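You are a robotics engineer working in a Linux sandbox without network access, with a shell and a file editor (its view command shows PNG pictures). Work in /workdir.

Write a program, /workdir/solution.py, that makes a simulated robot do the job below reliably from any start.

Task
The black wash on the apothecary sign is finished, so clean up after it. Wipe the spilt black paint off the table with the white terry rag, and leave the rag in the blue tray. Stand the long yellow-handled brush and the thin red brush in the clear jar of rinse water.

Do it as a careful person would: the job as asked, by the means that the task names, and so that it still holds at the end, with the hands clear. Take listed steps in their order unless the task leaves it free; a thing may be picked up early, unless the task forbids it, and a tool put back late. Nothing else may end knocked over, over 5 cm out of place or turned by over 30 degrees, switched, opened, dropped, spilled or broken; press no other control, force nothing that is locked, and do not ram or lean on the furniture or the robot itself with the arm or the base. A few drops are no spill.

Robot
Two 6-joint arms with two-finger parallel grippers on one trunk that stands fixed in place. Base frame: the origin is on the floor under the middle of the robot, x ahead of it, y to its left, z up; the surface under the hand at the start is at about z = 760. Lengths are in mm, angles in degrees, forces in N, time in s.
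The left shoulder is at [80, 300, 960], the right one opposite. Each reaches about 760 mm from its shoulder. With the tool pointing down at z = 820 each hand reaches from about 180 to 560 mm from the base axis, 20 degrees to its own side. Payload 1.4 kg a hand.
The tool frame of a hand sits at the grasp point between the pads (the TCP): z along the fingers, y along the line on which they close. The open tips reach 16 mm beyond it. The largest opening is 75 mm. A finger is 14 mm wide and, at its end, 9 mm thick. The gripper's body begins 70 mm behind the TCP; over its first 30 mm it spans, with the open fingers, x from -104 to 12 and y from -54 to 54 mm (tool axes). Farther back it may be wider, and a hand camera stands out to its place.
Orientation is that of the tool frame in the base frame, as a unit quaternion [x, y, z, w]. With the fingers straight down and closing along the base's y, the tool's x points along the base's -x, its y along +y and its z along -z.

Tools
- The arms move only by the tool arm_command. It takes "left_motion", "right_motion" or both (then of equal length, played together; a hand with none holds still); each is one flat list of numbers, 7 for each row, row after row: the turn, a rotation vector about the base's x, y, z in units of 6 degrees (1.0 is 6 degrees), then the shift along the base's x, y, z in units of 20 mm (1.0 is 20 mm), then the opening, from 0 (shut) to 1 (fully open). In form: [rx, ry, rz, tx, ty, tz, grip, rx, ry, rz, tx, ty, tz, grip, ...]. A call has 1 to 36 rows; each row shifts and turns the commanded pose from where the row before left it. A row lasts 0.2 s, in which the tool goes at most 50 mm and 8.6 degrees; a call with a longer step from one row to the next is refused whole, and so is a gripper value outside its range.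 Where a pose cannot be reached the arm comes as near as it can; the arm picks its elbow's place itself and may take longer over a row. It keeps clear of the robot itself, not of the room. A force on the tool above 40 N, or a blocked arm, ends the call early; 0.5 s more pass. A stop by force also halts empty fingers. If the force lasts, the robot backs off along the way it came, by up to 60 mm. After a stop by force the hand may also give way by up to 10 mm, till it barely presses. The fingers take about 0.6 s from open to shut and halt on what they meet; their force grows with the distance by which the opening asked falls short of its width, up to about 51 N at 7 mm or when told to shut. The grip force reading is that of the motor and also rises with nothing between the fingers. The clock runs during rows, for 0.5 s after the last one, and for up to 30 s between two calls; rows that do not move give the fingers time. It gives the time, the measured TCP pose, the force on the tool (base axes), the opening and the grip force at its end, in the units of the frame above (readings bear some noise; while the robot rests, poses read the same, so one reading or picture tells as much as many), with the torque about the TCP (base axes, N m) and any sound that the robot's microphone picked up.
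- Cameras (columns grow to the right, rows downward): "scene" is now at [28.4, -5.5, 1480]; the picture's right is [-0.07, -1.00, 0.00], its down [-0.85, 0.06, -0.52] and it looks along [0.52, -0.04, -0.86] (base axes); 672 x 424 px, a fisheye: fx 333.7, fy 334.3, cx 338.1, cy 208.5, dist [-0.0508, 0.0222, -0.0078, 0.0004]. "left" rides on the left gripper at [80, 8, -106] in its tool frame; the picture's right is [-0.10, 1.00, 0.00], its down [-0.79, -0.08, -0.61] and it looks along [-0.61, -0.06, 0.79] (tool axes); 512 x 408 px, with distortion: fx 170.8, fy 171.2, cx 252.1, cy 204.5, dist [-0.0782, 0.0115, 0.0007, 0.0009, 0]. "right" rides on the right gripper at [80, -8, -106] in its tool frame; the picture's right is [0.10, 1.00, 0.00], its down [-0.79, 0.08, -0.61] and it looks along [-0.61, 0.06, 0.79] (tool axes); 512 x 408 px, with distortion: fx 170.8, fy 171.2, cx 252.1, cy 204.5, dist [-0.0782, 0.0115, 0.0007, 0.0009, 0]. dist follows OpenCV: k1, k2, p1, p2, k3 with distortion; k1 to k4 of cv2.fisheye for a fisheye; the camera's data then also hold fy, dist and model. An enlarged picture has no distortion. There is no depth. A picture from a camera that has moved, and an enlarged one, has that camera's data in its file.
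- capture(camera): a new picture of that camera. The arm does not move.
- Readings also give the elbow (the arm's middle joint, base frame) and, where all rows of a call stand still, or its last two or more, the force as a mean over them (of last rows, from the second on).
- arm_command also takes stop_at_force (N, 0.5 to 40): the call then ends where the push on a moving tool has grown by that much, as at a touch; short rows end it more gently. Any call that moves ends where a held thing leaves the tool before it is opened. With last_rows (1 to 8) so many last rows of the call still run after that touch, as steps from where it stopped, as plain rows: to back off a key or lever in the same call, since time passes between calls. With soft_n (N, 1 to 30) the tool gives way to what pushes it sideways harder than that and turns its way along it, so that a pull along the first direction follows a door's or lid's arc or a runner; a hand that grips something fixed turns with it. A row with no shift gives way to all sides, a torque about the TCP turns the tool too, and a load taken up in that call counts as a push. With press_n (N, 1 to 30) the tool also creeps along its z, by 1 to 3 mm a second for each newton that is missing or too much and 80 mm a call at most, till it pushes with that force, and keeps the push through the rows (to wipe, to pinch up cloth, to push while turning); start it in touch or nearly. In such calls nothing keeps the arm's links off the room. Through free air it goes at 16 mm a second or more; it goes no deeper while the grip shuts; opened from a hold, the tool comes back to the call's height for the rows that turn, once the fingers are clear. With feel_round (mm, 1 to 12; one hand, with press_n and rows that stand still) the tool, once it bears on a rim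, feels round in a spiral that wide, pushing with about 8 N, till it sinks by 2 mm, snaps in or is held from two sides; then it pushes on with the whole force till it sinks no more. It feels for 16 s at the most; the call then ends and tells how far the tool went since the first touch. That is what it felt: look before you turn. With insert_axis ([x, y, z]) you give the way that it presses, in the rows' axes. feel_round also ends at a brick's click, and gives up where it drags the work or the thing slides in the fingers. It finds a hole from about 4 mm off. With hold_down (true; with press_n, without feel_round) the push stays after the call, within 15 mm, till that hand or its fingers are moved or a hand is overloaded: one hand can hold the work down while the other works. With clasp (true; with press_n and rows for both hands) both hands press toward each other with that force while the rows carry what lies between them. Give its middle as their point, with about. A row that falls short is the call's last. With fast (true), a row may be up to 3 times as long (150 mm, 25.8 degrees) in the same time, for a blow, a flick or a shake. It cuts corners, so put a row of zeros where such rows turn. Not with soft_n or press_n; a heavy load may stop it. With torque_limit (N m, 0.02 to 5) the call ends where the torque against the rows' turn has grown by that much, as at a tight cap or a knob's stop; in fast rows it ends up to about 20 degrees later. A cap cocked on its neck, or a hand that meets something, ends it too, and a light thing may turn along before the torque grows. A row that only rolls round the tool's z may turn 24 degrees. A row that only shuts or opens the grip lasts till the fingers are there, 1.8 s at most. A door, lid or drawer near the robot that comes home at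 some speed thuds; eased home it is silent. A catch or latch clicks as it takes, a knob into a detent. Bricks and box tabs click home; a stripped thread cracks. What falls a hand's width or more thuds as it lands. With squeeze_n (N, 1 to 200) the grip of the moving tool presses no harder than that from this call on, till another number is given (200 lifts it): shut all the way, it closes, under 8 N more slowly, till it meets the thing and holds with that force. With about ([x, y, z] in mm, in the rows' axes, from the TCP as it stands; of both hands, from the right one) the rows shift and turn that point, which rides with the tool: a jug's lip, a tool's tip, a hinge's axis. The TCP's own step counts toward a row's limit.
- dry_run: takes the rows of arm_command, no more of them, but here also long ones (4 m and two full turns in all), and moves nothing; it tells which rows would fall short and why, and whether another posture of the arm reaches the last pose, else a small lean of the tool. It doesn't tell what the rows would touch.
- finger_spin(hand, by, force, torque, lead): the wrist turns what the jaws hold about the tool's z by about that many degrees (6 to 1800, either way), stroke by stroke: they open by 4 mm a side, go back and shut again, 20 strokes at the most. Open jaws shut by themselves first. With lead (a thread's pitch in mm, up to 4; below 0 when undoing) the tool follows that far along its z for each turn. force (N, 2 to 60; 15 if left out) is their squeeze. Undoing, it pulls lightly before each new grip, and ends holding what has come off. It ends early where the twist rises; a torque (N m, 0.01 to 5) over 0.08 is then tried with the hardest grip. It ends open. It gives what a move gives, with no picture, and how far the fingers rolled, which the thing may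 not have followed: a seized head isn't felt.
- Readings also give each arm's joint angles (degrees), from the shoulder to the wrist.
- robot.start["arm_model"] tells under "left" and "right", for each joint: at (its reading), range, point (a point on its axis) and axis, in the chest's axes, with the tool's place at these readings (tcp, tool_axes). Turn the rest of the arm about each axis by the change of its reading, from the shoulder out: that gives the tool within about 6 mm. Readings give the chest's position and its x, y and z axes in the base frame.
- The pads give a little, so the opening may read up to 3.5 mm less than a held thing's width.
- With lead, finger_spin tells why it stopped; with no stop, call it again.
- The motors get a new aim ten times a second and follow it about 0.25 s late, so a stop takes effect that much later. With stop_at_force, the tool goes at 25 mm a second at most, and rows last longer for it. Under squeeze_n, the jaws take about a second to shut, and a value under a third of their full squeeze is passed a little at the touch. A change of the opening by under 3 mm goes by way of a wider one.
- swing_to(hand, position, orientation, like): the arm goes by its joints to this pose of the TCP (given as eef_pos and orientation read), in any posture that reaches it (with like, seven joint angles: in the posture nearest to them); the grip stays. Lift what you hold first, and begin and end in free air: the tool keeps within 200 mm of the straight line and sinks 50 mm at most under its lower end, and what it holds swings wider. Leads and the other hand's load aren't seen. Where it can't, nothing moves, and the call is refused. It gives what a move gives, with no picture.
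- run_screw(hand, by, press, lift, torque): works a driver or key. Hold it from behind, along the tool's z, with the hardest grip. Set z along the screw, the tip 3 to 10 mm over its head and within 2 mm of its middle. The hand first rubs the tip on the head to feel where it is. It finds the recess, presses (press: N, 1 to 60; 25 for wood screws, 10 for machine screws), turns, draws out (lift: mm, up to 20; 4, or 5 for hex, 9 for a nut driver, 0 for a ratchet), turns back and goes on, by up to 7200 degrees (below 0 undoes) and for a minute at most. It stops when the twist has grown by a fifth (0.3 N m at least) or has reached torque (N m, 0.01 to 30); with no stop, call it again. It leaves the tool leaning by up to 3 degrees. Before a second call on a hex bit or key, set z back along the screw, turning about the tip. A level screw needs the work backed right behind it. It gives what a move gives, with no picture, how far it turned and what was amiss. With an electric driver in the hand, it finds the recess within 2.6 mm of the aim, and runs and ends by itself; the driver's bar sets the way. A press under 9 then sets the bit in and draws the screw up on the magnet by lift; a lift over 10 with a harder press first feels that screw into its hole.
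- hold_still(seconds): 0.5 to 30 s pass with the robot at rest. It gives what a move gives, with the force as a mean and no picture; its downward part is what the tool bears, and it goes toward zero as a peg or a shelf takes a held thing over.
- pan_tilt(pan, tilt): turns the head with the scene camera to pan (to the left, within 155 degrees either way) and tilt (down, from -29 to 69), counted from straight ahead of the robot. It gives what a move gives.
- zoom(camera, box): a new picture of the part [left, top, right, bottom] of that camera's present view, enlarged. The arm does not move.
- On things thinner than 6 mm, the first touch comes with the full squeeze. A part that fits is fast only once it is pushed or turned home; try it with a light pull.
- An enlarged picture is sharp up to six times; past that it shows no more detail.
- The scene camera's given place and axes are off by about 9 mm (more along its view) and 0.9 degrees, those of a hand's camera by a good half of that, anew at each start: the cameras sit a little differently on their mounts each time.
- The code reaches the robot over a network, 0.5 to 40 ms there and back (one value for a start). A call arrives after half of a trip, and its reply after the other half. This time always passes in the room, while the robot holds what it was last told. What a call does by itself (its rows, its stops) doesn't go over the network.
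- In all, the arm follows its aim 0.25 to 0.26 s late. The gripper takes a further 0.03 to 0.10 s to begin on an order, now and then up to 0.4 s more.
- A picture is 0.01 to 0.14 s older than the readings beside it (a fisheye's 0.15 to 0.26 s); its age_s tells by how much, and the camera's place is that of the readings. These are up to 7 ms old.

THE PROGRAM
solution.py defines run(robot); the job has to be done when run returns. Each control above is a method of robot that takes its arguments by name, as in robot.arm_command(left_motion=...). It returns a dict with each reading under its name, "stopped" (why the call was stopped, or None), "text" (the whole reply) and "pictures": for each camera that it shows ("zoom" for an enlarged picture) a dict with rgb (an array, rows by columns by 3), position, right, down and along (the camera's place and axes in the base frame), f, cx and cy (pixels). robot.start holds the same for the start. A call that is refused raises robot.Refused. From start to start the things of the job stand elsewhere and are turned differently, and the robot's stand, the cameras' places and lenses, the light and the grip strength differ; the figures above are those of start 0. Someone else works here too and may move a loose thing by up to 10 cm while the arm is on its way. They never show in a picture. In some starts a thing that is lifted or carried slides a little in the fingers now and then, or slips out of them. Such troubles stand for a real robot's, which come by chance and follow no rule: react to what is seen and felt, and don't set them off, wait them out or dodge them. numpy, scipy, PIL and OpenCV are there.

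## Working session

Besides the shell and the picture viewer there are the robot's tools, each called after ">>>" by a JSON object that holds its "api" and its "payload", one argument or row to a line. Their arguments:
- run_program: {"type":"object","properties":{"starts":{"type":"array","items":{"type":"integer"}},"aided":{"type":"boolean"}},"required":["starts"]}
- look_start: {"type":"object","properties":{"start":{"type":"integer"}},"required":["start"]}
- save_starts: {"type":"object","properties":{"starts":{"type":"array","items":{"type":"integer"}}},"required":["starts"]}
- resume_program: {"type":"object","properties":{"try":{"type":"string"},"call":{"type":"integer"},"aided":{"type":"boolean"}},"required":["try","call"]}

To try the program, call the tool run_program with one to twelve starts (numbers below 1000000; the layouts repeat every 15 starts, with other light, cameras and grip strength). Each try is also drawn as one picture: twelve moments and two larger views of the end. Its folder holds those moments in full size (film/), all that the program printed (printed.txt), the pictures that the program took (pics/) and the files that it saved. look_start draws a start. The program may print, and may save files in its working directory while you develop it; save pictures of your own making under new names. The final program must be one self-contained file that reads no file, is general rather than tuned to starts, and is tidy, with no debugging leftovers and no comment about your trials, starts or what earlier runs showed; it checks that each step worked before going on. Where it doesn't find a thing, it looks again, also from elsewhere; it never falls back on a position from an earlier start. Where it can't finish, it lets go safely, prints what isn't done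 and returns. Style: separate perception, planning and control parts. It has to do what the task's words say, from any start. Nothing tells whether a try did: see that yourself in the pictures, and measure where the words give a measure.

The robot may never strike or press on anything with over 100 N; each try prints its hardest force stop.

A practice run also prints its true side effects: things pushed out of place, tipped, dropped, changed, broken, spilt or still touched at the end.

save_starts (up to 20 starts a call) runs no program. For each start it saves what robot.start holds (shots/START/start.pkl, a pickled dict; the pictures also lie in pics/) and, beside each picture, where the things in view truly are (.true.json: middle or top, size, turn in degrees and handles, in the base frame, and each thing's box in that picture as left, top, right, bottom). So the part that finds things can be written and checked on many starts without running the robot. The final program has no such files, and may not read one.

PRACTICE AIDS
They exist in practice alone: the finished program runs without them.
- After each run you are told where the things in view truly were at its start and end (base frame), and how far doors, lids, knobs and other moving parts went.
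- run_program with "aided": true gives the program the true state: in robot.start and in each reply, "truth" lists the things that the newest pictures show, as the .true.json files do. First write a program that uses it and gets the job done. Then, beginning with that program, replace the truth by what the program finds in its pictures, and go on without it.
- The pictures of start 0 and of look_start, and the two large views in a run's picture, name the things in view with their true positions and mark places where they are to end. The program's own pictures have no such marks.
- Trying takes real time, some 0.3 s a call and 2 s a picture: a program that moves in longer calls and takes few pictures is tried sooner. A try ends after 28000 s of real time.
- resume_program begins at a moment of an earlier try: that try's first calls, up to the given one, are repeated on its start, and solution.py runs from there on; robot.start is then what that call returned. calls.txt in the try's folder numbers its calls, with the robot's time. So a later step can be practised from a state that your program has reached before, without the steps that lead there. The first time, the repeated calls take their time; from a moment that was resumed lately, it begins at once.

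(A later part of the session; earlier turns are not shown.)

```bash
cd /workdir && cat parts/p2b_finders.py
```

```text
# ======================================================================================
# Perception: finding the things of the job
# ======================================================================================

Tray = namedtuple("Tray", "middle axis")
Patch = namedtuple("Patch", "middle axis points")
# tip is the end of the bristles, and pointing the way from the handle toward it.
Stick = namedtuple("Stick", "tip pointing scale match")
# room is the distance to the nearest clutter, and inland that to the table's edge.
Ground = namedtuple("Ground", "chart room inland")

JAR_NECK = 118.0
JAR_RIBS = [((68, 82, 96), 5), ((14, 27, 40, 54), 9)]


def yellow_paint(chart):
    return ramp(chart.red, 0.04, 0.14) * ramp(-chart.blue, 0.1, 0.3) * ramp(chart.red, 0.5, 0.36)


def red_paint(chart):
    return ramp(chart.red + 0.8 * np.minimum(chart.blue, 0), 0.12, 0.4)


def red_paint_or_bristles(chart):
    return ramp(chart.red, 0.08, 0.35) * ramp(chart.red + 0.8 * np.minimum(chart.blue, 0), -0.05, 0.05)


@dataclass(eq=False)
class Brush:
    name: str
    length: float
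    lying_height: float
    bands: list  # the coloured stretches: from and to in mm from the tip, and their widths there
    handle: callable  # how much a colour is that of the handle
    marks: callable  # how much it is that of any band
    holds: tuple  # distances from the tip at which to hold it, the best first
    tilts: dict  # how far the fingers may tip toward the bristles, with the camera behind (1) or before them (-1)
    side_tilt: float  # how far they may tip across the brush
    drops: tuple  # heights over the jar's floor at which to let go


YELLOW_BRUSH = Brush("yellow brush", 330.0, 7.0, [(78, 161, 13, 12), (186, 300, 11.5, 7)], yellow_paint, yellow_paint,
                     (175, 160, 195, 215), {1: (-12, 0, 12, 24), -1: (-12, 0, 12, 24)}, 16.0, (0, 12))
RED_BRUSH = Brush("red brush", 180.0, 3.0, [(1, 15, 6, 6), (49, 180, 6, 6)], red_paint, red_paint_or_bristles,
                  (145, 130), {1: (-10, 0, 10, 20), -1: (-10, 0, 10, 20)}, 10.0, (5, 20))


def brush_points(brush, stick):
    """Points along the brush, from its tip to the end of its handle."""
    return stick.tip - np.arange(0, brush.length + 1, 15.0)[:, None] * stick.pointing


def in_tool_frame(stick, pose):
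    return stick._replace(tip=(stick.tip - pose.p) @ pose.R, pointing=stick.pointing @ pose.R)


def in_base_frame(held, pose):
    return held._replace(tip=pose.p + pose.R @ held.tip, pointing=pose.R @ held.pointing)


def as_patch(chart, mask):
    points = chart.points[mask]
    middle = points.mean(0)
    return Patch(middle, np.linalg.svd(points - middle, full_matrices=False)[2][0], points)


def table_top(chart):
    """The part of the chart that the table covers, with all that lies on it."""
    parts = chart.patches(chart.morph(chart.bare(), cv2.MORPH_OPEN, 6) > 0, 2000)
    top = np.zeros(chart.seen.shape, np.uint8)
    if parts:
        cv2.fillConvexPoly(top, cv2.convexHull(cv2.findNonZero(max(parts, key=np.sum).astype(np.uint8))), 1)
    return top > 0


def behind_jar(chart, jar, border):
    """The part of a level chart that is seen through the jar."""
    mask = np.zeros(chart.seen.shape, bool)
    if jar is not None:
        eye = chart.pictures[0].eye
        for height in np.linspace(0, JAR_HEIGHT, 8):
            spread = (eye[2] - chart.corner[2]) / (eye[2] - TABLE_Z - height)
            middle = eye + (jar + height * UP - eye) * spread
            mask |= np.linalg.norm(chart.points - middle, axis=-1) < JAR_RADIUS * spread + border
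    return mask


def map_ground(pictures, middle, half, jar, flat):
    """Where the table is, and where it is cluttered; flat are points on things known to be low."""
    chart = Chart(pictures, on_table(middle), half, 3.0)
    top = table_top(chart)
    clutter = top & chart.seen & ~chart.bare() & ~behind_jar(chart, jar, 3) & ~chart.near(flat, 15)
    clutter = chart.morph(chart.morph(clutter, cv2.MORPH_OPEN, 9), cv2.MORPH_CLOSE, 9) > 0
    return Ground(chart, *(ndimage.distance_transform_edt(mask) * chart.step for mask in (~clutter, top)))


def find_tray(pictures, middle, half):
    """The blue patch with the tray's outline."""
    chart = Chart(pictures, on_table(middle, TRAY_HEIGHT / 2), half, 1.5)
    blue = chart.seen & (chart.smooth(chart.warmth, 1.0) < -0.16) & (chart.red < -0.06) & (chart.blue > 0)
    best, least = None, 30.0
    for mask in chart.patches(chart.morph(blue, cv2.MORPH_CLOSE, 4) > 0, 3000):
        corners = chart.place(cv2.boxPoints(cv2.minAreaRect(np.argwhere(mask).astype(np.float32))))
        sides = sorted((corners[1] - corners[0], corners[2] - corners[1]), key=np.linalg.norm, reverse=True)
        misfit = np.abs(np.linalg.norm(sides, axis=1) - 2 * TRAY_HALF - 5).sum()
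        if misfit < least:
            best, least = Tray(on_table(corners.mean(0)), unit(sides[0])), misfit
    return best


def jar_guesses(pictures, middle, half):
    """Places, the likeliest first, where the table bears a disc with the murky tint of the rinse water."""
    chart = Chart(pictures, on_table(middle, 20), half, 3.0)
    warmth, shade = chart.smooth(chart.warmth, 3), chart.smooth(chart.shade, 3)
    murky = ramp(warmth, 0.03, 0.07) * ramp(warmth, 0.25, 0.17) * ramp(-shade, 0.2, 0.35) * ramp(-shade, 0.9, 0.7)
    kernel = disc(48 / chart.step).astype(np.float32)
    share = cv2.filter2D((murky * table_top(chart) * chart.seen).astype(np.float32), -1, kernel / kernel.sum())
    share = chart.smooth(share, 6)
    guesses = []
    while len(guesses) < 3 and share.max() > 0.3:
        guesses.append(on_table(chart.points[share == share.max()][0]))
        share[np.linalg.norm(chart.points[..., :2] - guesses[-1][:2], axis=-1) < 90] = 0
    return guesses


def fit_jar(picture, guess, reach=24):
    """The middle of the jar's foot, from its rim and ribs in a close picture; None if they aren't there."""
    colour = picture.relative_colour()
    pixels_per_mm = picture.focal[0] / picture.depth(guess + 0.5 * JAR_HEIGHT * UP)
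    tint = 3 * (colour[..., 1] - colour[..., 2]) + 0.6 * colour[..., 0]
    ridges = np.clip(blur(tint, 0.9 * pixels_per_mm) - blur(tint, 2.6 * pixels_per_mm), -0.05, 0.05) * picture.seen
    places = guess + (np.moveaxis(np.indices((2 * reach + 1, 2 * reach + 1)), 0, -1) - reach) @ np.eye(3)[:2]

    def strength(heights, radius):
        rings = np.concatenate([radius * heading(np.arange(0, 360, 6.0)) + h * UP for h in heights])
        uv = picture.project(places.reshape(-1, 1, 3) + rings).astype(np.float32)
        seen = cv2.remap(picture.seen, uv, None, cv2.INTER_NEAREST).mean(1)
        return (cv2.remap(ridges, uv, None, cv2.INTER_LINEAR).mean(1) / np.maximum(seen, 0.4)).reshape(places.shape[:2])

    # The camera's own error shifts the lower ribs a little against the rim.
    ribs = [ndimage.maximum_filter(strength(heights, JAR_RADIUS), play) for heights, play in JAR_RIBS]
    score = (2 * strength([JAR_HEIGHT - 1], JAR_RIM_RADIUS) + strength([JAR_NECK], JAR_RIM_RADIUS) + sum(ribs)) / 5
    return places[score == score.max()][0] if score.max() > 0.012 else None


def find_spill(pictures, middle, half, jar):
    """The even, dark grey patch with a sharp edge that has the bare table round it."""
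    chart = Chart(pictures, on_table(middle), half, 1.5)
    shade, red, blue = (chart.smooth(c, 1.5) for c in (chart.shade, chart.red, chart.blue))
    grey = (shade < -0.42) & (shade > -0.85) & (np.abs(red) < 0.05) & (np.abs(blue + 0.03) < 0.055)
    grey &= chart.seen & table_top(chart) & ~behind_jar(chart, jar, -4)
    best, most = None, 0.0
    for mask in chart.patches(chart.morph(grey, cv2.MORPH_OPEN, 4) > 0, 300):
        away = ndimage.distance_transform_edt(~mask) * chart.step
        round_it = (away > 4) & (away < 10) & chart.seen
        light = np.mean(shade[round_it] > np.median(shade[mask]) + 0.33) if round_it.any() else 0
        score = light * np.mean(chart.bare()[round_it]) * min(mask.sum() * chart.step ** 2, 2500) if light > 0.45 else 0
        if score > most:
            best, most = as_patch(chart, mask), score
    return best


def find_rag(pictures, middle, half, jar, hint=None):
    """The white patch with the crimson stain; where that is folded away, the plain white one near the hint."""
    chart = Chart(pictures, on_table(middle, 10), half, 1.5)
    shade, red, blue = (chart.smooth(c, 1.5) for c in (chart.shade, chart.red, chart.blue))
    warmth = red - blue
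    white = (shade + 1.5 * warmth > 0.13) | ((warmth > 0.045) & (shade > -0.35) & ~behind_jar(chart, jar, 4))
    white &= (np.abs(warmth - 0.06) < 0.1) & (red > -0.02) & chart.seen
    stain = chart.morph(chart.seen & (red > 0.12) & (blue > -0.02), cv2.MORPH_OPEN, 6) > 0
    solid = ndimage.binary_fill_holes(chart.morph(white | stain, cv2.MORPH_CLOSE, 2) > 0)
    cores = chart.patches(ndimage.distance_transform_edt(solid) * chart.step > 20, 100)
    best, most = None, -np.inf
    for core in cores:
        mask = solid & (ndimage.distance_transform_edt(~core) * chart.step < 27)
        area = chart.step ** 2
        if not 3000 < mask.sum() * area < 26000 or np.mean(white[mask]) < 0.5:
            continue
        patch = as_patch(chart, mask)
        crimson = np.sum(mask & stain & (red > 0.4) & (blue > 0.02)) * area
        other_paint = np.sum(mask & ((blue < -0.2) | (shade < -1.1))) * area
        near = hint is not None and np.linalg.norm(patch.middle[:2] - hint[:2])
        if crimson < 60 and (hint is None or near > 260 or other_paint > 500):
            continue
        score = min(crimson, 200) - 0.3 * other_paint - near
        if score > most:
            best, most = patch._replace(middle=on_table(patch.middle)), score
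    return best


def strongest_lines(chart, weight, length, count):
    """The middles and directions of the straight stretches that gather most of the weight."""
    points, weights = chart.points[weight > 0.2], weight[weight > 0.2]
    lines = []
    while len(lines) < count and len(points) > 20:
        flat, best = (points - chart.corner) @ chart.axes.T, (0,)
        for angle in np.arange(0, 180, 2.0):
            cells = (flat @ turn(UP, angle)[:2, :2] / 3).astype(int)
            low = cells.min(0)
            votes = np.zeros(cells.max(0) - low + 1, np.float32)
            np.add.at(votes, tuple((cells - low).T), weights)
            votes = cv2.boxFilter(votes, -1, (3, int(length / 3)), normalize=False, borderType=cv2.BORDER_CONSTANT)
            if votes.max() > best[0]:
                best = (votes.max(), angle, (np.unravel_index(np.argmax(votes), votes.shape) + low + 0.5) * 3)
        middle = chart.corner + (turn(UP, best[1])[:2, :2] @ best[2]) @ chart.axes
        way = heading(best[1])[:2] @ chart.axes
        for _ in range(3):
            inside = segment_distance(points, middle - 0.6 * length * way, middle + 0.6 * length * way) < 9
            middle = np.average(points[inside], axis=0, weights=weights[inside])
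            way = np.linalg.svd((points[inside] - middle) * np.sqrt(weights[inside, None]), full_matrices=False)[2][0]
        lines.append((middle, way))
        points, weights = points[~inside], weights[~inside]
    return lines


def match_bands(chart, brush, middle, way, scales, pointing):
    """Slide the brush's bands along a line to where they fit best; both ways round unless the pointing is known."""
    strip = Chart(chart.pictures, middle, (1.2 * brush.length, 15), 1.0, (way, np.cross(np.cross(*chart.axes), way)))
    marks = brush.marks(strip)
    width = np.maximum(marks[:, 7:24].sum(1) - 17 * np.minimum(marks[:, :4].mean(1), marks[:, -4:].mean(1)), 0)
    seen = strip.seen[:, 11:20].all(1)
    width = np.minimum(width, 1.3 * max(band[2] for band in brush.bands))[seen]
    along = dot(strip.points[:, 15] - middle, way)[seen]
    best = Stick(middle, way, 1.0, 0.0)
    for sign, scale in product((1, -1) if pointing is None else [np.sign(dot(way, pointing))], scales):
        tips = np.arange(0, 1.05 * scale * brush.length)
        from_tip = (tips[:, None] - sign * along) / scale
        expected = sum(ramp(from_tip, a - 1.5, a + 1.5) * ramp(from_tip, b + 1.5, b - 1.5)
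                       * np.interp(from_tip, (a, b), (wide, narrow)) for a, b, wide, narrow in brush.bands)
        near = (from_tip > -40) & (from_tip < brush.length + 50)
        match = expected @ width / np.sqrt((expected ** 2).sum(1) * (near @ width ** 2) + 1e-6)
        match *= ramp((expected > 1).sum(1), 15, 45) * ramp(expected @ width / ((expected ** 2).sum(1) + 1e-6), 0.1, 0.3)
        match -= 0.02 * abs(scale - 1)
        if match.max() > best.match:
            best = Stick(middle + sign * tips[np.argmax(match)] * way, sign * way, scale, match.max())
    return best


def find_stick(chart, brush, allowed=True, scales=(1.0,), least=0.85, pointing=None):
    """The brush as it appears on the chart."""
    paint = brush.handle(chart) * chart.seen
    thin = (paint - chart.morph(paint, cv2.MORPH_OPEN, 10)) * allowed
    length = brush.bands[-1][1] - max(brush.bands[0][0], 49)
    sticks = [match_bands(chart, brush, *line, scales, pointing) for line in strongest_lines(chart, thin, length, 3)]
    best = max(sticks, key=lambda stick: stick.match, default=None)
    return best if best is not None and best.match > least else None


def find_lying_brush(pictures, middle, half, brush):
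    chart = Chart(pictures, on_table(middle, brush.lying_height), half, 1.5)
    return find_stick(chart, brush, table_top(chart), (0.96, 0.98, 1.0, 1.02, 1.04))
```

```bash
cd /workdir && cat parts/p2c_checks.py parts/p3_planning.py
```

```text
# ======================================================================================
# Perception: checking on things whose place is roughly known
# ======================================================================================

def outline(table, name):
    """Points whose hull covers a thing that the table is known to bear."""
    ring = heading(np.arange(0, 360, 30.0))
    if name == "jar":
        return table.jar + np.concatenate([JAR_RADIUS * ring, JAR_RIM_RADIUS * ring + JAR_HEIGHT * UP])
    if name == "tray":
        along, across = TRAY_HALF[:, None] * [table.tray.axis, np.cross(UP, table.tray.axis)]
        return table.tray.middle + [a * along + b * across + h * UP for a, b, h in product((-1, 1), (-1, 1), (0, 25))]
    if name == "rag":
        return table.rag.points
    return brush_points(name, table.lying[name])


def has_moved(before, after, points):
    """Whether two pictures from one place differ where the points lie; False where the robot hides them."""
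    region = np.zeros(before.seen.shape, np.uint8)
    cv2.fillConvexPoly(region, cv2.convexHull(before.project(points).astype(np.int32)), 1)
    region = (cv2.dilate(region, disc(3)) & cv2.erode(before.seen & after.seen, disc(3))) > 0
    logs = [np.log(picture.rgb.astype(np.float32) + 12) for picture in (before, after)]
    old, new = (np.clip(blur(log, 0.8) - blur(log, 2.5), -0.1, 0.1)[region] for log in logs)
    return np.sum((old - new) ** 2) > 0.5 * (np.sum(old ** 2) + np.sum(new ** 2)) + 2e-4 * old.size + 0.1


def find_handle(picture, brush, expected, place):
    """A point on the lying brush's handle near the place, and its direction, in a hand camera's picture."""
    chart = Chart([picture], place, 130, 1.0)
    paint = brush.handle(chart) * chart.seen * chart.near(brush_points(brush, expected)[2:], 42)
    thin = paint - chart.morph(paint, cv2.MORPH_OPEN, 11)
    for middle, way in strongest_lines(chart, thin, 130, 2):
        way = way * np.sign(dot(way, expected.pointing))
        line = middle + np.arange(-130, 130)[:, None] * way
        if dot(way, expected.pointing) > 0.94 and np.sum(chart.read(thin, line) > 0.4) > 35:
            return middle + dot(place - middle, way) * way, way
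    return None


def find_carried_brush(picture, brush, held, pose):
    """The brush in the tool frame as the picture shows it, given how it was thought to be held."""
    expected = in_base_frame(held, pose)
    across = unit(np.cross(expected.pointing, expected.tip - picture.eye))
    middle = expected.tip - 0.45 * brush.length * expected.pointing
    chart = Chart([picture], middle, (0.5 * brush.length + 60, 130), 1.0, (expected.pointing, across))
    seen = find_stick(chart, brush, scales=np.arange(0.6, 1.41, 0.025), least=0.8, pointing=expected.pointing)
    if seen is None:
        return None
    from_tip = np.array([[0.3], [0.7]]) * brush.length
    rays = unit(seen.tip - seen.scale * from_tip * seen.pointing - picture.eye)
    hold = dot(held.tip, held.pointing)

    def varied(change):
        pointing = Rotation.from_rotvec(np.radians(change[:3])).apply(held.pointing)
        tip = held.tip - hold * held.pointing + change[3:6] + (hold + change[6]) * pointing
        return Stick(tip, pointing, 1.0, seen.match)

    # One view leaves the depth open: a brush most likely pivots about the closing line or slides lengthwise.
    def misfit(change):
        stick = in_base_frame(varied(change), pose)
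        off_ray = np.cross(stick.tip - from_tip * stick.pointing - picture.eye, rays)
        return np.r_[off_ray.ravel() / 2.0, change / [3, 9, 3, 9, 9, 9, 12]]

    fit = least_squares(misfit, np.zeros(7))
    return varied(fit.x) if fit.cost < 25 else None


def find_standing_brush(picture, brush, jar):
    """The brush with its tip on the jar's floor and its shaft on the rim, if it is seen so."""
    colour = picture.relative_colour()
    marks = brush.handle(namedtuple("Colour", "shade red blue")(*np.moveaxis(colour, -1, 0)))
    marks = blur(marks, 1.5 * picture.focal[0] / picture.depth(jar))
    x, y, bearing = combinations(np.arange(-48, 49, 6), np.arange(-48, 49, 6), np.arange(0, 360, 4))
    inside = np.hypot(x, y) < 50
    feet = jar + np.c_[x, y, np.full(len(x), JAR_FLOOR)][inside]
    pointing = unit(feet - jar - JAR_HEIGHT * UP - (JAR_RIM_RADIUS - 6) * heading(bearing[inside]))
    from_tip = np.arange(40, brush.length + 45, 4.0)
    expected = sum(((from_tip > a) & (from_tip < b)) for a, b, _, _ in brush.bands).astype(float)
    uv = picture.project(feet[:, None] - from_tip[:, None] * pointing[:, None]).astype(np.float32)
    seen = cv2.remap(picture.seen, uv, None, cv2.INTER_NEAREST)
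    found = cv2.remap(marks, uv, None, cv2.INTER_LINEAR) * seen
    match = found @ expected / np.sqrt((seen @ expected + 1e-6) * np.sum(found ** 2, 1) + 1e-6)
    match *= ramp(found @ expected / expected.sum(), 0.05, 0.4) ** 0.25
    i = np.argmax(match)
    return Stick(feet[i], pointing[i], 1.0, match[i]) if match[i] > 0.75 else None


def find_residue(picture, spill):
    """What is left of the paint on and round the spill; None where the table is clean."""
    chart = Chart([picture], spill.middle, 130, 1.0)
    shade = chart.smooth(chart.shade, 1.5)
    darkness = chart.smooth(chart.morph(shade, cv2.MORPH_CLOSE, 36), 6) - shade
    grey = (np.abs(chart.smooth(chart.warmth, 1.5)) < 0.1) & chart.seen
    zone = chart.near(spill.points, 14)
    stains = chart.patches((darkness > 0.06) & grey & zone, 25)
    mask = np.any(stains + [np.zeros_like(zone)], axis=0)
    return as_patch(chart, mask) if mask.any() else None


# ======================================================================================
# Planning: hand poses and routes that keep clear of what is on the table
# ======================================================================================

CLUTTER_HEIGHT = 45.0
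BRUSH_OPENING, RAG_OPENING, RELEASE_OPENING = 34.0, 66.0, 36.0
EMPTY_WIDTH = 1.5
RAG_LOAD = np.array([[0.0, 0.0, 45.0, 55.0]])
ENTRY_HEIGHT = JAR_HEIGHT + 50.0

# The hand goes to hover first, and from there in a straight line to pose.
Move = namedtuple("Move", "hand hover pose cost")
NO_MOVE = Move(None, None, None, np.inf)


def parked(hand):
    return np.array([85.0 * SIDE[hand], 10.0, 100.0, 62.0, 0.0, 0.0])


def shortfall(value, least, wanted):
    """A cost that is 0 from the wanted value up, 1 at the least one, and endless below."""
    return np.where(value < least, np.inf, ramp(value, wanted, least) ** 2)


def cheapest(hand, hover, pose, cost):
    i = np.argmin(cost)
    return Move(hand, Pose(hover.p[i], hover.R[i]), Pose(pose.p[i], pose.R[i]), cost[i])


def brush_load(brush, held):
    """Balls along a brush that is given in the tool frame."""
    centres = brush_points(brush, held)
    return np.c_[centres, np.full(len(centres), 8.0)]


class Table:
    """What is known of the table and the things on it, and how far balls in space are from them."""

    def __init__(self):
        self.eye = self.ground = self.jar = self.tray = self.spill = self.rag = None
        self.lying, self.standing = {}, {}

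    def jar_gap(self, centres, radii):
        if self.jar is None:
            return np.full(centres.shape[:-1], np.inf)
        beside = np.linalg.norm(centres[..., :2] - self.jar[:2], axis=-1) - JAR_RADIUS
        above = centres[..., 2] - TABLE_Z - JAR_HEIGHT
        return np.hypot(np.maximum(beside, 0), np.maximum(above, 0)) + np.minimum(np.maximum(beside, above), 0) - radii

    def brush_gap(self, centres, radii):
        gaps = [segment_distance(centres, *brush_points(*item)[[0, -1]]) - 7 for item in self.standing.items()]
        return np.min(gaps + [np.full(centres.shape[:-1], np.inf)], axis=0) - radii

    def clutter_gap(self, centres, radii):
        beside = 0.0 if self.ground is None else self.ground.chart.read(self.ground.room, centres)
        return np.hypot(beside, np.maximum(centres[..., 2] - TABLE_Z - CLUTTER_HEIGHT, 0)) - radii

    def overhang(self, points):
        """How far the points are from lying well over the table."""
        return np.maximum(50 - self.ground.chart.read(self.ground.inland, points), 0)

    def sight_gap(self, centres, radii, points):
        return np.min([segment_distance(centres, self.eye, point) - radii for point in points], axis=0)


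def body_gap(hand, centres, radii):
    """The distance to the robot's own shoulder plate, its mast and the other arm's shoulder."""
    plate = np.linalg.norm(np.maximum(np.abs(centres - [0, 0, 900]) - [145, 405, 25], 0), axis=-1)
    plate = np.where(np.linalg.norm(centres - arm_base(hand), axis=-1) < 130, np.inf, plate)
    mast = segment_distance(centres, 900 * UP, 1500 * UP) - 50
    other = arm_base(hand) * [1, -1, 1]
    shoulder = segment_distance(centres, other, other + 260 * UP) - 70
    return np.minimum(plate, np.minimum(mast, shoulder)) - radii


def pose_cost(table, hand, poses, opening, load=None, touching=False, at_jar=False, sight=()):
    """How awkward each of the poses is; endless where the arm can't take it or would strike something."""
    q = inverse(hand, poses)
    cost = shortfall(joint_margin(q), 0, 16)
    usable = np.isfinite(cost)
    if not usable.any():
        return cost
    centres, radii = arm_balls(hand, q[usable], opening)
    height = (centres[..., 2] - TABLE_Z - radii)[:, FINGER_BALLS if touching else 0:]
    penalty = shortfall(height.min(1), 8, 35) + shortfall(body_gap(hand, centres, radii).min(1), 5, 40)
    penalty += 2 * shortfall(table.jar_gap(centres, radii).min(1), *((6, 25) if at_jar else (14, 50)))
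    penalty += shortfall(table.brush_gap(centres, radii).min(1), 4, 30)
    penalty += 1.5 * ramp(table.clutter_gap(centres, radii).min(1), 25, -10) ** 2
    if len(sight):
        penalty += 3 * ramp(table.sight_gap(centres, radii, sight).min(1), 35, -10) ** 2
    if load is not None:
        centres, radii = place_balls(Pose(poses.p[usable], poses.R[usable]), load)
        penalty += 0.5 * ramp(table.brush_gap(centres, radii).min(1), 20, -10) ** 2
        if not at_jar:
            penalty += shortfall(table.jar_gap(centres, radii).min(1), -8, 20)
    cost[usable] += penalty
    return cost


def plan_route(table, hand, start, goal, opening, load):
    """Corners in joint space between which the arm and its load stay clear; None if there are none."""

    def balls_and_gap(q):
        centres, radii = arm_balls(hand, q, opening, load)
        gaps = [table.jar_gap(centres, radii), table.brush_gap(centres, radii), body_gap(hand, centres, radii),
                centres[..., 2] - TABLE_Z - CLUTTER_HEIGHT - radii]
        return centres, np.min(gaps, axis=0).min(-1)

    end_balls, end_gaps = balls_and_gap(np.array([start, goal]))

    def judge(routes):
        share = np.linspace(0, 1, 24)[:, None]
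        q = (routes[:, :-1, None] * (1 - share) + routes[:, 1:, None] * share).reshape(len(routes), -1, 6)
        centres, gap = balls_and_gap(q)
        wanted = np.full(gap.shape, 40.0)
        for balls, end_gap in zip(end_balls, end_gaps):
            wanted = np.minimum(wanted, end_gap - 2 + 0.25 * np.linalg.norm(centres - balls, axis=-1).max(-1))
        cost = np.linalg.norm(np.diff(centres, axis=1), axis=-1).max(-1).sum(1)
        if load is not None:
            cost += 10 * table.overhang(centres[:, :, -len(load):].mean(2)).mean(1)
        lack = np.maximum(wanted - gap, 0).max(1)
        best = np.argmin(cost + 60 * lack)
        return routes[best], lack[best]

    best, lack = judge(np.array([[start, goal]]))
    random = np.random.default_rng(0)
    for corners, spread in ((1, 8), (1, 20), (2, 15), (2, 30), (2, 50)):
        if lack < 3:
            break
        share = np.sort(random.uniform(0, 1, (200, corners, 1)), axis=1)
        between = start + share * (goal - start) + random.normal(0, spread, (200, corners, 6))
        routes = np.concatenate([np.tile(start, (200, 1, 1)), np.clip(between, JOINT_LOW + 4, JOINT_HIGH - 4),
                                 np.tile(goal, (200, 1, 1))], axis=1)
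        best, lack = min((best, lack), judge(routes), key=lambda judged: judged[1])
    return best if lack < 22 else None


def plan_wait(table, hand, q, opening, load, sight):
    """Joint angles at which the arm keeps its load over the table but hides none of the points."""
    base, raised = combinations(np.arange(-70, 71, 7), (0, 8, 16, 24))
    options = np.tile(q, (len(base), 1))
    options[:, 0], options[:, 1] = base, q[1] - raised
    centres, radii = arm_balls(hand, options, opening, load)
    gap = np.min([table.jar_gap(centres, radii), table.brush_gap(centres, radii), body_gap(hand, centres, radii),
                  centres[..., 2] - TABLE_Z - CLUTTER_HEIGHT - radii], axis=0).min(-1)
    cost = 4 * ramp(gap, 35, -30) + 3 * ramp(table.sight_gap(centres, radii, sight).min(1), 70, -30) ** 2
    cost += table.overhang(centres[:, -len(load):].mean(1)) / 25 + np.abs(options - q).sum(1) / 300
    return options[np.argmin(cost)]


def hand_down(facing, tilt, side=0.0):
    """Orientations with the fingers down, tipped toward the level direction facing and then about it."""
    z = -UP * np.cos(np.radians(tilt))[..., None] + facing * np.sin(np.radians(tilt))[..., None]
    y = np.cross(UP, facing) + 0 * z
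    return turn(facing + 0 * z, side + 0 * tilt) @ np.stack([np.cross(y, z), y, z], -1)


def fingertips_at(points, R):
    return Pose(points - FINGER_TIP * R[..., 2], R)


def backed_off(poses, distance):
    return Pose(poses.p - distance * poses.R[..., 2], poses.R)


def plan_pinch(table, hand):
    """Where to pinch the rag: near its middle, the fingers closing along its length."""
    rag = table.rag
    half_turn, twist, tilt, nearer = combinations((90, 270), np.arange(-45, 46, 7.5), np.arange(-20, 46, 3), (0, 12, 24))
    R = hand_down(heading(azimuth(rag.axis) + half_turn + twist), tilt)
    across = np.cross(UP, rag.axis)
    across *= np.sign(dot(across, arm_base(hand) - rag.middle))
    poses = fingertips_at(rag.middle + nearer[:, None] * across + 6 * UP, R)
    hovers = backed_off(poses, 110)
    cost = (twist / 30) ** 2 + (tilt / 60) ** 2 + (nearer / 22) ** 2
    cost += pose_cost(table, hand, poses, RAG_OPENING, touching=True) + pose_cost(table, hand, hovers, RAG_OPENING) / 2
    return cheapest(hand, hovers, poses, cost)


def plan_wipe(table, hand, stain, crosswise):
    """A Move onto the stain, and the corners of the strokes that cover it, as shifts from there."""
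    facing, tilt = combinations(np.arange(-180, 180, 10), np.arange(0, 46, 4))
    R = hand_down(heading(facing), tilt)
    offsets = stain.points - stain.middle
    best, best_strokes = NO_MOVE, None
    for way in heading(np.arange(0, 180, 22.5)):
        across = np.cross(UP, way)
        length = min(np.abs(offsets @ way).max() + 14, 60)
        width = min(np.abs(offsets @ across).max() - 8, 40)
        lanes = np.linspace(-width, width, int(np.ceil(width / 11)) + 1) if width > 4 else [0.0]
        strokes = np.array([sign * length * way + lane * across for lane in lanes for sign in (-1, 1, -1)])
        places = stain.middle + np.array([strokes[0], strokes[1], strokes[-2], strokes[-1]])
        cost = (tilt / 50) ** 2 + sum(pose_cost(table, hand, fingertips_at(place + 10 * UP + 0 * R[..., 2], R), 10.0,
                                                RAG_LOAD, touching=True) for place in places) / 2
        cost += 2 * np.mean(ramp(table.ground.chart.read(table.ground.room, places), 70, 0) ** 2)
        if crosswise is not None:
            cost += 0.7 * abs(dot(way, crosswise))
        poses = fingertips_at(stain.middle + 10 * UP + 0 * R[..., 2], R)
        hovers = backed_off(shifted(poses, 30 * UP), 80)
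        move = cheapest(hand, hovers, poses, cost + pose_cost(table, hand, hovers, 10.0, RAG_LOAD) / 2)
        if move.cost < best.cost:
            best, best_strokes = move, strokes
    return best, best_strokes


def plan_stow(table, hand, shift):
    """Where to set the rag down in the tray, its halves falling along the tray's length."""
    half_turn, twist, tilt = combinations((90, 270), np.arange(-90, 90, 7.5), np.arange(-20, 46, 3))
    R = hand_down(heading(azimuth(table.tray.axis) + half_turn + twist), tilt)
    poses = fingertips_at(table.tray.middle + shift + 22 * UP + 0 * R[..., 2], R)
    hovers = shifted(poses, 105 * UP)
    cost = 1.5 * np.sin(np.radians(twist)) ** 2 + (tilt / 40) ** 2
    cost += pose_cost(table, hand, poses, RAG_OPENING, touching=True) + pose_cost(table, hand, hovers, 10.0, RAG_LOAD)
    return cheapest(hand, hovers, poses, cost)


def plan_grasp(table, hand, brush, stick, hold, flip, tilt):
    """How to take a lying brush so far from its tip, the fingers tipped toward the bristles."""
    side = np.linspace(-brush.side_tilt, brush.side_tilt, 9)
    R = hand_down(flip * stick.pointing, np.full(len(side), flip * tilt), side)
    place = stick.tip - hold * stick.pointing
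    poses = fingertips_at(place + (place[2] - TABLE_Z) / -R[:, 2, 2:] * R[..., 2], R)
    hovers = backed_off(poses, 55)
    cost = 1.5 * (side / brush.side_tilt) ** 2 + pose_cost(table, hand, poses, BRUSH_OPENING, touching=True)
    return cheapest(hand, hovers, poses, cost + pose_cost(table, hand, hovers, BRUSH_OPENING) / 2)


def plan_stand(table, hand, brush, held, lean_toward, now=None):
    """How to lower a brush, given in the tool frame, through the jar's mouth to its floor."""
    spin, lean, veer, drop = combinations(np.arange(0, 360, 12), (8, 14), (-90, -45, 0, 45, 90, 180), brush.drops)
    way = heading(spin + veer)
    pointing = -UP * np.cos(np.radians(lean))[:, None] - way * np.sin(np.radians(lean))[:, None]

    def frame(first, second):
        second = unit(second - dot(first, second)[..., None] * first)
        return np.stack([first, second, np.cross(first, second)], -1)

    R = frame(pointing, heading(spin)) @ frame(held.pointing, UP).T
    foot = table.jar + (JAR_FLOOR + drop)[:, None] * UP - way * (55 * np.tan(np.radians(lean)))[:, None]
    poses = Pose(foot - R @ held.tip, R)
    hovers = Pose(table.jar + ENTRY_HEIGHT * UP - R @ held.tip, R)
    sight = [table.jar + (ENTRY_HEIGHT + height) * UP for height in (0, 50, 100)]
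    load = brush_load(brush, held)
    cost = (drop / 25) ** 2 + (veer / 180) ** 2 + 0.2 * (lean / 14) ** 2
    # Seen from the side, the hand hides little and any pivoting of the brush shows.
    cost += 1.2 * (heading(spin) @ unit((table.jar - table.eye) * [1, 1, 0])) ** 2
    if lean_toward is not None:
        cost += 0.8 * (1 - way @ lean_toward)
    if now is not None:
        cost += np.linalg.norm(rotation_vector(R @ now.R.T), axis=-1) / 30
    cost += pose_cost(table, hand, poses, RELEASE_OPENING, load, at_jar=True)
    cost += pose_cost(table, hand, hovers, 10.0, load, at_jar=True, sight=sight)
    cost += pose_cost(table, hand, plan_withdrawal(poses), RELEASE_OPENING, at_jar=True) / 2
    return cheapest(hand, hovers, poses, cost)


def plan_withdrawal(poses):
    return shifted(backed_off(poses, 65), 20 * UP)


def plan_brush(table, brush, stick, lean_toward):
    """The grasp of a lying brush from which it is easiest to stand it in the jar."""
    best = NO_MOVE
    for hand, hold, (flip, tilts) in product(HANDS, brush.holds, brush.tilts.items()):
        for tilt in tilts:
            grasp = plan_grasp(table, hand, brush, stick, hold, flip, tilt)
            cost = grasp.cost + (tilt / 45) ** 2 + ((hold - brush.holds[0]) / 60) ** 2
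            if cost < best.cost:
                cost += plan_stand(table, hand, brush, in_tool_frame(stick, grasp.pose), lean_toward).cost
                best = min(best, grasp._replace(cost=cost), key=lambda move: move.cost)
    return best
```

```bash
cd /workdir && cat parts/p4_control.py parts/p5_job.py; cat dbg/log.py dbg/x2.py ed.py dev.py
```

```text
# ======================================================================================
# Control: moving the arms and taking pictures
# ======================================================================================

class Setback(Exception):
    """Something went other than planned, so it is time to look again."""


def between(a, b, share):
    twist = rotation_vector(b.R @ a.R.T)
    return Pose(a.p + share * (b.p - a.p), turn(twist, share * np.linalg.norm(twist)) @ a.R)


def apart(a, b, mm, degrees):
    """The distance between two poses, in steps of so many millimetres or degrees."""
    return max(np.linalg.norm(b.p - a.p) / mm, np.linalg.norm(rotation_vector(b.R @ a.R.T)) / degrees)


class Arm:
    """One arm. aim is the pose it was last told; pose is where its soft joints have got to."""

    ROWS_PER_CALL = 36

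    def __init__(self, robot, hand):
        self.robot, self.hand = robot, hand
        self.note(robot.start)
        self.aim, self.opening = self.pose, min(self.width, FULL_OPENING)
        self.held = self.in_hand = None

    def note(self, reply):
        position, orientation = reply[f"{self.hand}_eef_pos"], reply[f"{self.hand}_orientation"]
        self.pose = Pose(np.array(position, float), Rotation.from_quat(orientation).as_matrix())
        self.width = reply[f"{self.hand}_gripper_width"]

    @property
    def joints(self):
        return inverse(self.hand, self.pose, stretch=True)

    @property
    def load(self):
        if self.held is None:
            return None
        return RAG_LOAD if self.held == "rag" else brush_load(self.held, self.in_hand)

    def follow(self, poses):
        """Play one row for each pose."""
        for first in range(0, len(poses), self.ROWS_PER_CALL):
            rows = []
            for pose in poses[first:first + self.ROWS_PER_CALL]:
                rows += [*rotation_vector(pose.R @ self.aim.R.T) / 6, *(pose.p - self.aim.p) / 20,
                         self.opening / FULL_OPENING]
                self.aim = pose
            reply = self.robot.arm_command(**{f"{self.hand}_motion": [float(value) for value in rows]})
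            self.note(reply)
            if reply["stopped"]:
                self.aim = self.pose
            if self.held is not None and self.width < EMPTY_WIDTH:
                lost, self.held = self.held, None
                raise Setback(f"the {getattr(lost, 'name', lost)} slipped out of the {self.hand} hand")
            if reply["stopped"]:
                raise Setback(reply["stopped"])

    def glide(self, *corners, mm=15.0):
        """Straight lines through the poses, at so many millimetres a row."""
        poses = [self.aim]
        for corner in corners:
            start, count = poses[-1], int(apart(poses[-1], corner, mm, 5.0)) + 1
            poses += [between(start, corner, (i + 1) / count) for i in range(count)]
        self.follow(poses[1:])

    def travel(self, table, goal):
        """Go to these joint angles by a route that keeps clear of everything."""
        start = inverse(self.hand, self.aim, stretch=True)
        route = plan_route(table, self.hand, start, goal, max(self.opening, self.width), self.load)
        if route is None:
            raise Setback(f"there is no clear way for the {self.hand} arm")
        mm, degrees = (40.0, 7.5) if self.held is None else (28.0, 6.0)
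        poses = []
        for a, b in zip(route, route[1:]):
            fine = forward(self.hand, np.linspace(a, b, 21))
            pace = max(apart(Pose(*u), Pose(*v), mm, degrees) for u, v in zip(zip(*fine), list(zip(*fine))[1:]))
            count = int(max(20 * pace, np.abs(b - a).max() / degrees)) + 1
            poses += [Pose(*pose) for pose in zip(*forward(self.hand, np.linspace(a, b, count + 1)[1:]))]
        self.follow(poses + poses[-1:])

    def corrected(self, target, gain=1.0):
        """The aim that makes up for how far the hand is from the target."""
        twist = rotation_vector(target.R @ self.pose.R.T)
        return Pose(self.aim.p + gain * (target.p - self.pose.p), turn(twist, gain * np.linalg.norm(twist)) @ self.aim.R)

    def reach(self, target, mm=15.0):
        """Go straight to the target, and make up for the joints' give, except in height."""
        self.glide(target, mm=mm)
        for _ in range(2):
            level = Pose(np.r_[target.p[:2], self.pose.p[2]], target.R)
            if apart(self.pose, level, 4.0, 2.5) > 1:
                self.glide(self.corrected(level))

    def lower(self, target, beyond):
        """Sink toward the target, and up to so far beyond it, till the hand is held up; True if it is."""
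        step = 7.0
        while self.pose.p[2] > target.p[2] - beyond + 2:
            height = self.pose.p[2]
            aim = self.corrected(Pose(np.r_[target.p[:2], height], target.R), 0.5)
            self.follow([shifted(aim, -step * UP)])
            if height - self.pose.p[2] < 0.4 * step:
                return True
        return False

    def set_opening(self, opening, rows=2):
        """Open or shut the fingers over so many rows."""
        self.opening = opening
        self.follow([self.aim] * rows)

    def let_go(self, opening):
        self.held = None
        self.set_opening(opening, 4)


class Eyes:
    """Pictures in which the parts that the robot hides are marked."""

    def __init__(self, robot, arms):
        self.robot, self.arms, self.view = robot, arms, None

    def hide_robot(self, picture, loads=True):
        for arm in self.arms:
            centres, radii = arm_balls(arm.hand, arm.joints, arm.width, arm.load if loads else None)
            picture.hide_balls(centres, radii + 10)
            if arm.held == "rag":
                picture.hide_balls([arm.pose.p - 45 * UP], [100.0])
        return picture

    def turn_head(self, pan, tilt):
        self.robot.pan_tilt(pan=pan, tilt=tilt)
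        self.robot.hold_still(seconds=0.5)

    def overview(self):
        self.view = self.hide_robot(Picture(self.robot.capture(camera="scene")["pictures"]["scene"]))
        return self.view

    def close_up(self, points, border, loads=True):
        """An enlarged picture of the points and of so many pixels round them."""
        uv = self.view.project(np.asarray(points))
        side = min(np.ptp(uv, axis=0).max() + 2 * border, self.view.size.min())
        corner = np.clip((uv.min(0) + uv.max(0) - side) / 2, 0, self.view.size - side)
        box = [int(value) for value in (*corner, *(corner + side))]
        return self.hide_robot(Picture(self.robot.zoom(camera="scene", box=box)["pictures"]["zoom"]), loads)

    def hand_view(self, arm):
        picture = Picture(self.robot.capture(camera=arm.hand)["pictures"][arm.hand])
        for side in (1, -1):
            tip = [(x, side * (arm.width / 2 + y), FINGER_TIP + 3) for x in (-12, 11) for y in (-4, 13)]
            root = [(x, side * (arm.width / 2 + y), -75) for x in (-80, 14) for y in (-4, 26)]
            picture.hide(arm.pose.p + np.array(tip + root) @ arm.pose.R.T, 2)
        body = np.array(list(product((-104, 16), (-58, 58), (-66, -100))))
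        picture.hide(arm.pose.p + body @ arm.pose.R.T, 2)
        return picture


# ======================================================================================
# The job
# ======================================================================================

BRUSHES = (YELLOW_BRUSH, RED_BRUSH)
WORK_MIDDLE, WORK_HALF = np.array([470.0, 20.0]), np.array([350.0, 680.0])
HEAD_TURNS = [(0.0, 58.0), (14.0, 50.0), (-14.0, 52.0)]


class Job:
    def __init__(self, robot):
        self.arms = {hand: Arm(robot, hand) for hand in HANDS}
        self.eyes = Eyes(robot, list(self.arms.values()))
        self.table = Table()
        self.reference = None
        self.wiped = False

    # ---------------------------------------------------------------- looking

    def clear_view(self):
        for arm in self.arms.values():
            if arm.held is None and np.abs(arm.joints - parked(arm.hand)).max() > 8:
                arm.travel(self.table, parked(arm.hand))

    def survey(self):
        table = self.table
        self.clear_view()
        self.reference = self.eyes.overview()
        table.eye = self.reference.eye
        corners = np.array([on_table((x, y)) for x in (200, 760) for y in (-40, 600)])
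        pictures = [self.eyes.close_up(corners * [1, side, 1], 10) for side in (1, -1)]
        area = (pictures, WORK_MIDDLE, WORK_HALF)
        table.jar = self.locate_jar(jar_guesses(*area))
        table.tray = find_tray(*area)
        table.spill = table.spill or find_spill(*area, table.jar)
        table.rag = find_rag(*area, table.jar, table.rag and table.rag.middle)
        table.lying = {brush: stick for brush in BRUSHES if (stick := find_lying_brush(*area, brush))}
        flat = [brush_points(*item) for item in table.lying.items()]
        flat += [patch.points for patch in (table.spill, table.rag) if patch]
        table.ground = map_ground(*area, table.jar, np.concatenate(flat + [np.zeros((0, 3))]))

    def locate_jar(self, guesses):
        for guess in guesses:
            picture = self.eyes.close_up([guess, guess + JAR_HEIGHT * UP], 40)
            jar = fit_jar(picture, guess)
            if jar is not None:
                self.table.standing = {brush: stick for brush in BRUSHES
                                       if (stick := find_standing_brush(picture, brush, jar))}
                return jar
        return None

    def expect_unmoved(self, *things):
        view = self.eyes.overview()
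        for thing in things:
            if has_moved(self.reference, view, outline(self.table, thing)):
                raise Setback(f"the {getattr(thing, 'name', thing)} has moved")

    def approach(self, move, opening=None):
        if not np.isfinite(move.cost):
            raise Setback("no hand can get there")
        arm = self.arms[move.hand]
        if opening is not None:
            arm.opening = opening
        arm.travel(self.table, inverse(move.hand, move.hover))
        return arm

    # ---------------------------------------------------------------- the rag

    def take_rag(self):
        move = min((plan_pinch(self.table, hand) for hand in HANDS), key=lambda option: option.cost)
        arm = self.approach(move, RAG_OPENING)
        self.expect_unmoved("rag", "jar")
        arm.glide(shifted(move.pose, 30 * UP))
        arm.lower(move.pose, 14)
        arm.set_opening(0.0, 5)
        if arm.width > EMPTY_WIDTH:
            arm.held = "rag"
        arm.glide(shifted(move.pose, 20 * UP), move.hover)
        if arm.held is None:
            raise Setback("the fingers missed the rag")
        return arm

    def wipe(self, arm):
        stain, way = self.table.spill, None
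        for round_ in range(4):
            move, strokes = plan_wipe(self.table, arm.hand, stain, way)
            way = unit(strokes[1] - strokes[0])
            self.approach(move)
            self.expect_unmoved("jar", "tray")
            arm.glide(shifted(move.pose, 30 * UP))
            arm.lower(move.pose, 16)
            pressed = arm.aim
            arm.glide(*[shifted(pressed, stroke) for stroke in strokes], pressed, mm=12.0)
            arm.glide(shifted(move.pose, 25 * UP), move.hover)
            zone = self.table.spill.middle + 60 * heading(np.arange(0, 360, 60.0))
            arm.travel(self.table, plan_wait(self.table, arm.hand, arm.joints, 10.0, arm.load, zone))
            stain = find_residue(self.eyes.close_up(zone, 25), self.table.spill)
            if stain is None:
                self.wiped = True
                return

    def stow_rag(self, arm):
        move = plan_stow(self.table, arm.hand, np.zeros(3))
        self.approach(move)
        self.expect_unmoved("jar", "tray")
        arm.reach(move.hover)
        arm.reach(shifted(move.pose, 50 * UP), mm=10.0)
        arm.lower(move.pose, 0)
        arm.let_go(RELEASE_OPENING)
        arm.glide(shifted(arm.aim, 60 * UP), move.hover)

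    # ---------------------------------------------------------------- the brushes

    def lean_toward(self, brush):
        """The long brush is to lean away from where the short one will come in."""
        return unit((self.table.jar - arm_base("left")) * [1, 1, 0]) if brush is YELLOW_BRUSH else None

    def take_brush(self, brush):
        stick = self.table.lying[brush]
        move = plan_brush(self.table, brush, stick, self.lean_toward(brush))
        arm = self.approach(move, BRUSH_OPENING)
        self.expect_unmoved(brush, "jar")
        place = stick.tip + dot(move.pose.p - stick.tip, stick.pointing) * stick.pointing
        handle = find_handle(self.eyes.hand_view(arm), brush, stick, place)
        if handle is None:
            raise Setback(f"the {brush.name} isn't under the hand")
        swivel = turn(UP, azimuth(handle[1]) - azimuth(stick.pointing))
        grasp = Pose(handle[0] + swivel @ (move.pose.p - place), swivel @ move.pose.R)
        arm.glide(shifted(grasp, 35 * UP), shifted(grasp, 20 * UP))
        arm.lower(grasp, 16)
        arm.opening = 0.0
        arm.follow([shifted(arm.aim, -share * BRUSH_OPENING / 2 * abs(grasp.R[2, 1]) * UP) for share in (0.5, 1, 1, 1, 1)])
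        if arm.width > EMPTY_WIDTH:
            arm.held, arm.in_hand = brush, in_tool_frame(stick, move.pose)
        arm.glide(shifted(grasp, 20 * UP), shifted(backed_off(grasp, 55), 20 * UP), mm=10.0)
        if arm.held is None:
            raise Setback(f"the fingers missed the {brush.name}")
        return arm

    def look_at_hold(self, arm):
        points = np.r_[brush_points(arm.held, in_base_frame(arm.in_hand, arm.pose)), [self.table.jar]]
        return find_carried_brush(self.eyes.close_up(points, 30, loads=False), arm.held, arm.in_hand, arm.pose)

    def stand_brush(self, arm):
        brush, table = arm.held, self.table
        move = plan_stand(table, arm.hand, brush, arm.in_hand, self.lean_toward(brush))
        self.approach(move)
        for _ in range(3):
            held = self.look_at_hold(arm)
            if held is None:
                raise Setback(f"the {brush.name} isn't seen in the hand")
            arm.in_hand = held
            move = plan_stand(table, arm.hand, brush, held, self.lean_toward(brush), arm.pose)
            if np.isfinite(move.cost) and apart(arm.pose, move.hover, 60.0, 20.0) < 1:
                break
            self.approach(move)
        self.expect_unmoved("jar")
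        arm.reach(move.hover)
        arm.glide(between(move.hover, move.pose, 0.4), mm=10.0)
        arm.reach(between(move.hover, move.pose, 0.8), mm=10.0)
        arm.lower(move.pose, 0)
        self.look_at_hold(arm)
        arm.let_go(RELEASE_OPENING)
        arm.glide(plan_withdrawal(arm.aim), mm=10.0)
        table.standing[brush] = in_base_frame(arm.in_hand, move.pose)



# ---- development logging ----
import time as _time, pickle as _pickle, traceback as _tb
np.set_printoptions(precision=1, suppress=True, linewidth=200)
_LOG = open('log.txt', 'w')
def _log(*a):
    print(*a, file=_LOG); _LOG.flush()
_NAMES = ('terry rag', 'flat paint brush', 'detail brush', 'water jar', 'sorting tray')
class _Spy:
    def __init__(s, robot):
        s._r = robot; s.start = robot.start; s.Refused = robot.Refused; s.n = 0; s.last = {}; s.clock = 0
    def __getattr__(s, name):
        f = getattr(s._r, name)
        def call(**k):
            r = f(**k); s.n += 1; s.clock = r.get('clock', s.clock)
            if name in ('capture', 'zoom'):
                _log(f'  #{s.n} {name} {k}')
            if r.get('stopped'): _log(f'  #{s.n} STOPPED', r['stopped'])
            for l in r['text'].split('\n'):
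                if not l.startswith(('left', 'right', 'chest', 'head', 'clock')) and name == 'arm_command' and l.strip(): _log('     text:', l[:200])
            for t in r.get('truth', []) or []:
                if t['name'] in _NAMES and 'centre' in t:
                    d = {k: t[k] for k in t if k in ('centre', 'yaw', 'tilt', 'foot_top_z', 'corners', 'top_z')}
                    if s.last.get(t['name']) != d: _log('     truth', t['name'], d)
                    s.last[t['name']] = d
            s.reply = r
            return r
        return call
def _short(v):
    if isinstance(v, Move):
        if v.hand is None or not np.isfinite(v.cost): return 'NO_MOVE'
        return f'Move({v.hand} cost {v.cost:.2f} p {v.pose.p} q {inverse(v.hand, v.pose)})'
    if isinstance(v, Patch): return f'Patch({v.middle} az {azimuth(v.axis):.0f} n {len(v.points)})'
    if isinstance(v, Stick): return f'Stick(tip {v.tip} dir {v.pointing * 100} az {azimuth(v.pointing):.0f} scale {v.scale} match {v.match:.2f})'
    if isinstance(v, Brush): return v.name
    if isinstance(v, Pose): return f'Pose({v.p})'
    if isinstance(v, (Picture, Table, Chart, Job, Eyes)): return '.'
    if isinstance(v, Arm): return v.hand
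    if isinstance(v, np.ndarray): return str(v) if v.size < 8 else f'array{v.shape}'
    if isinstance(v, (list, tuple)): return '[' + ', '.join(_short(x) for x in v[:4]) + ']'
    return str(v)[:80]
_DEPTH = [0]
def _wrap(f, name):
    def g(*a, **k):
        _DEPTH[0] += 1
        try: r = f(*a, **k)
        finally: _DEPTH[0] -= 1
        if _DEPTH[0] == 0: _log('   ', name, *[_short(x) for x in a if isinstance(x, (Brush, Stick))], '->', _short(r))
        return r
    return g
for _n in list(globals()):
    if (_n.startswith(('find_', 'plan_', 'fit_')) or _n in ('has_moved', 'jar_guesses', 'rag_overhang')) and _n not in ('plan_withdrawal',): globals()[_n] = _wrap(globals()[_n], _n)
def _wrap_arm(name):
    f = getattr(Arm, name)
    def g(s, *a, **k):
        try: return_value = f(s, *a, **k)
        finally:
            r = getattr(s.robot, 'reply', {})
            _log(f'  #{s.robot.n} t={s.robot.clock:.0f} {s.hand} {name} at {s.pose.p} tipz {(s.pose.p + 16 * s.pose.R[:, 2])[2]:.1f} lag {s.pose.p - s.aim.p} {rotation_vector(s.pose.R @ s.aim.R.T)} w {s.width} F {r.get(s.hand + "_force")}')
        return return_value
    setattr(Arm, name, g)
for _n in ('glide', 'travel', 'lower', 'set_opening'): _wrap_arm(_n)
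def _wrap_job(name):
    f = getattr(Job, name)
    def g(s, *a, **k):
        _log('==', name, *[_short(x) for x in a])
        try: return f(s, *a, **k)
        except Setback as e:
            _log('!! setback in', name, e); raise
    setattr(Job, name, g)
for _n in [n for n in vars(Job) if not n.startswith('_') and callable(getattr(Job, n)) and n not in ('lean_toward', 'unfinished', 'busy_arm')]: _wrap_job(_n)
def run(robot):
    job = Job(_Spy(robot))
    job.eyes.turn_head(*HEAD_TURNS[0])
    job.survey()
    try:
        arm = job.take_rag(); job.wipe(arm); job.stow_rag(arm)
        job.survey()
        job.eyes.close_up(outline(job.table, 'tray'), 20)
    except Setback as e:
        print(e)
        if any(a.held for a in job.arms.values()): return
    for brush in BRUSHES:
        try:
            job.stand_brush(job.take_brush(brush))
        except Setback as e:
            print(e)
            if any(a.held for a in job.arms.values()): return
        job.survey()
def sub(path, *pairs):
    path='/workdir/parts/'+path if '/' not in path else path
    s=open(path).read()
    for a,b in pairs:
        assert a in s,(path,a)
        s=s.replace(a,b)
    open(path,'w').write(s)
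def cut(path, start, end, new):
    path='/workdir/parts/'+path if '/' not in path else path
    s=open(path).read(); a=s.index(start); b=s.index(end,a+1) if end else len(s)
    open(path,'w').write(s[:a]+new+s[b:])
import glob, json, pickle, os, sys, time
from PIL import Image
for f in sorted(glob.glob('/workdir/parts/p*.py')): exec(compile(open(f).read(), f, 'exec'))
np.set_printoptions(precision=1, suppress=True, linewidth=170)
def data(path):
    d = json.load(open(path[:-4] + '.json')); d['rgb'] = np.array(Image.open(path).convert('RGB')); return d
def pic(path): return Picture(data(path))
def flip(a): return np.ascontiguousarray(a[::-1, ::-1])
def gray(a, lo, hi): return np.repeat((255 * ramp(flip(np.asarray(a, float)), lo, hi)).astype(np.uint8)[..., None], 3, -1)
def rel(c):
    g = c.shade - (c.red + c.blue) / 3
    return flip(np.clip((np.exp(np.stack([g + c.red, g, g + c.blue], -1)) * 1.1 - .1) * 150 * c.seen[..., None], 0, 255).astype(np.uint8))
def px(c, p):
    r, k = c.cell(np.asarray(p, float)); return int(c.seen.shape[1] - 1 - k), int(c.seen.shape[0] - 1 - r)
def tile(ims, cols, out='view/a.png'):
    H = max(i.shape[0] for i in ims); W = max(i.shape[1] for i in ims)
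    m = np.zeros((H * ((len(ims) + cols - 1) // cols), W * cols, 3), np.uint8)
    for k, i in enumerate(ims): m[(k // cols) * H:(k // cols) * H + i.shape[0], (k % cols) * W:(k % cols) * W + i.shape[1]] = i
    Image.fromarray(m).save(out)
def truth(i):
    T = {}
    for c in ('scene', 'left', 'right'):
        for t in json.load(open(f'/workdir/shots/{i % 15}/pics/000_{c}.true.json'))['things']:
            if 'centre' in t: T.setdefault(t['name'], t)
    return T
```

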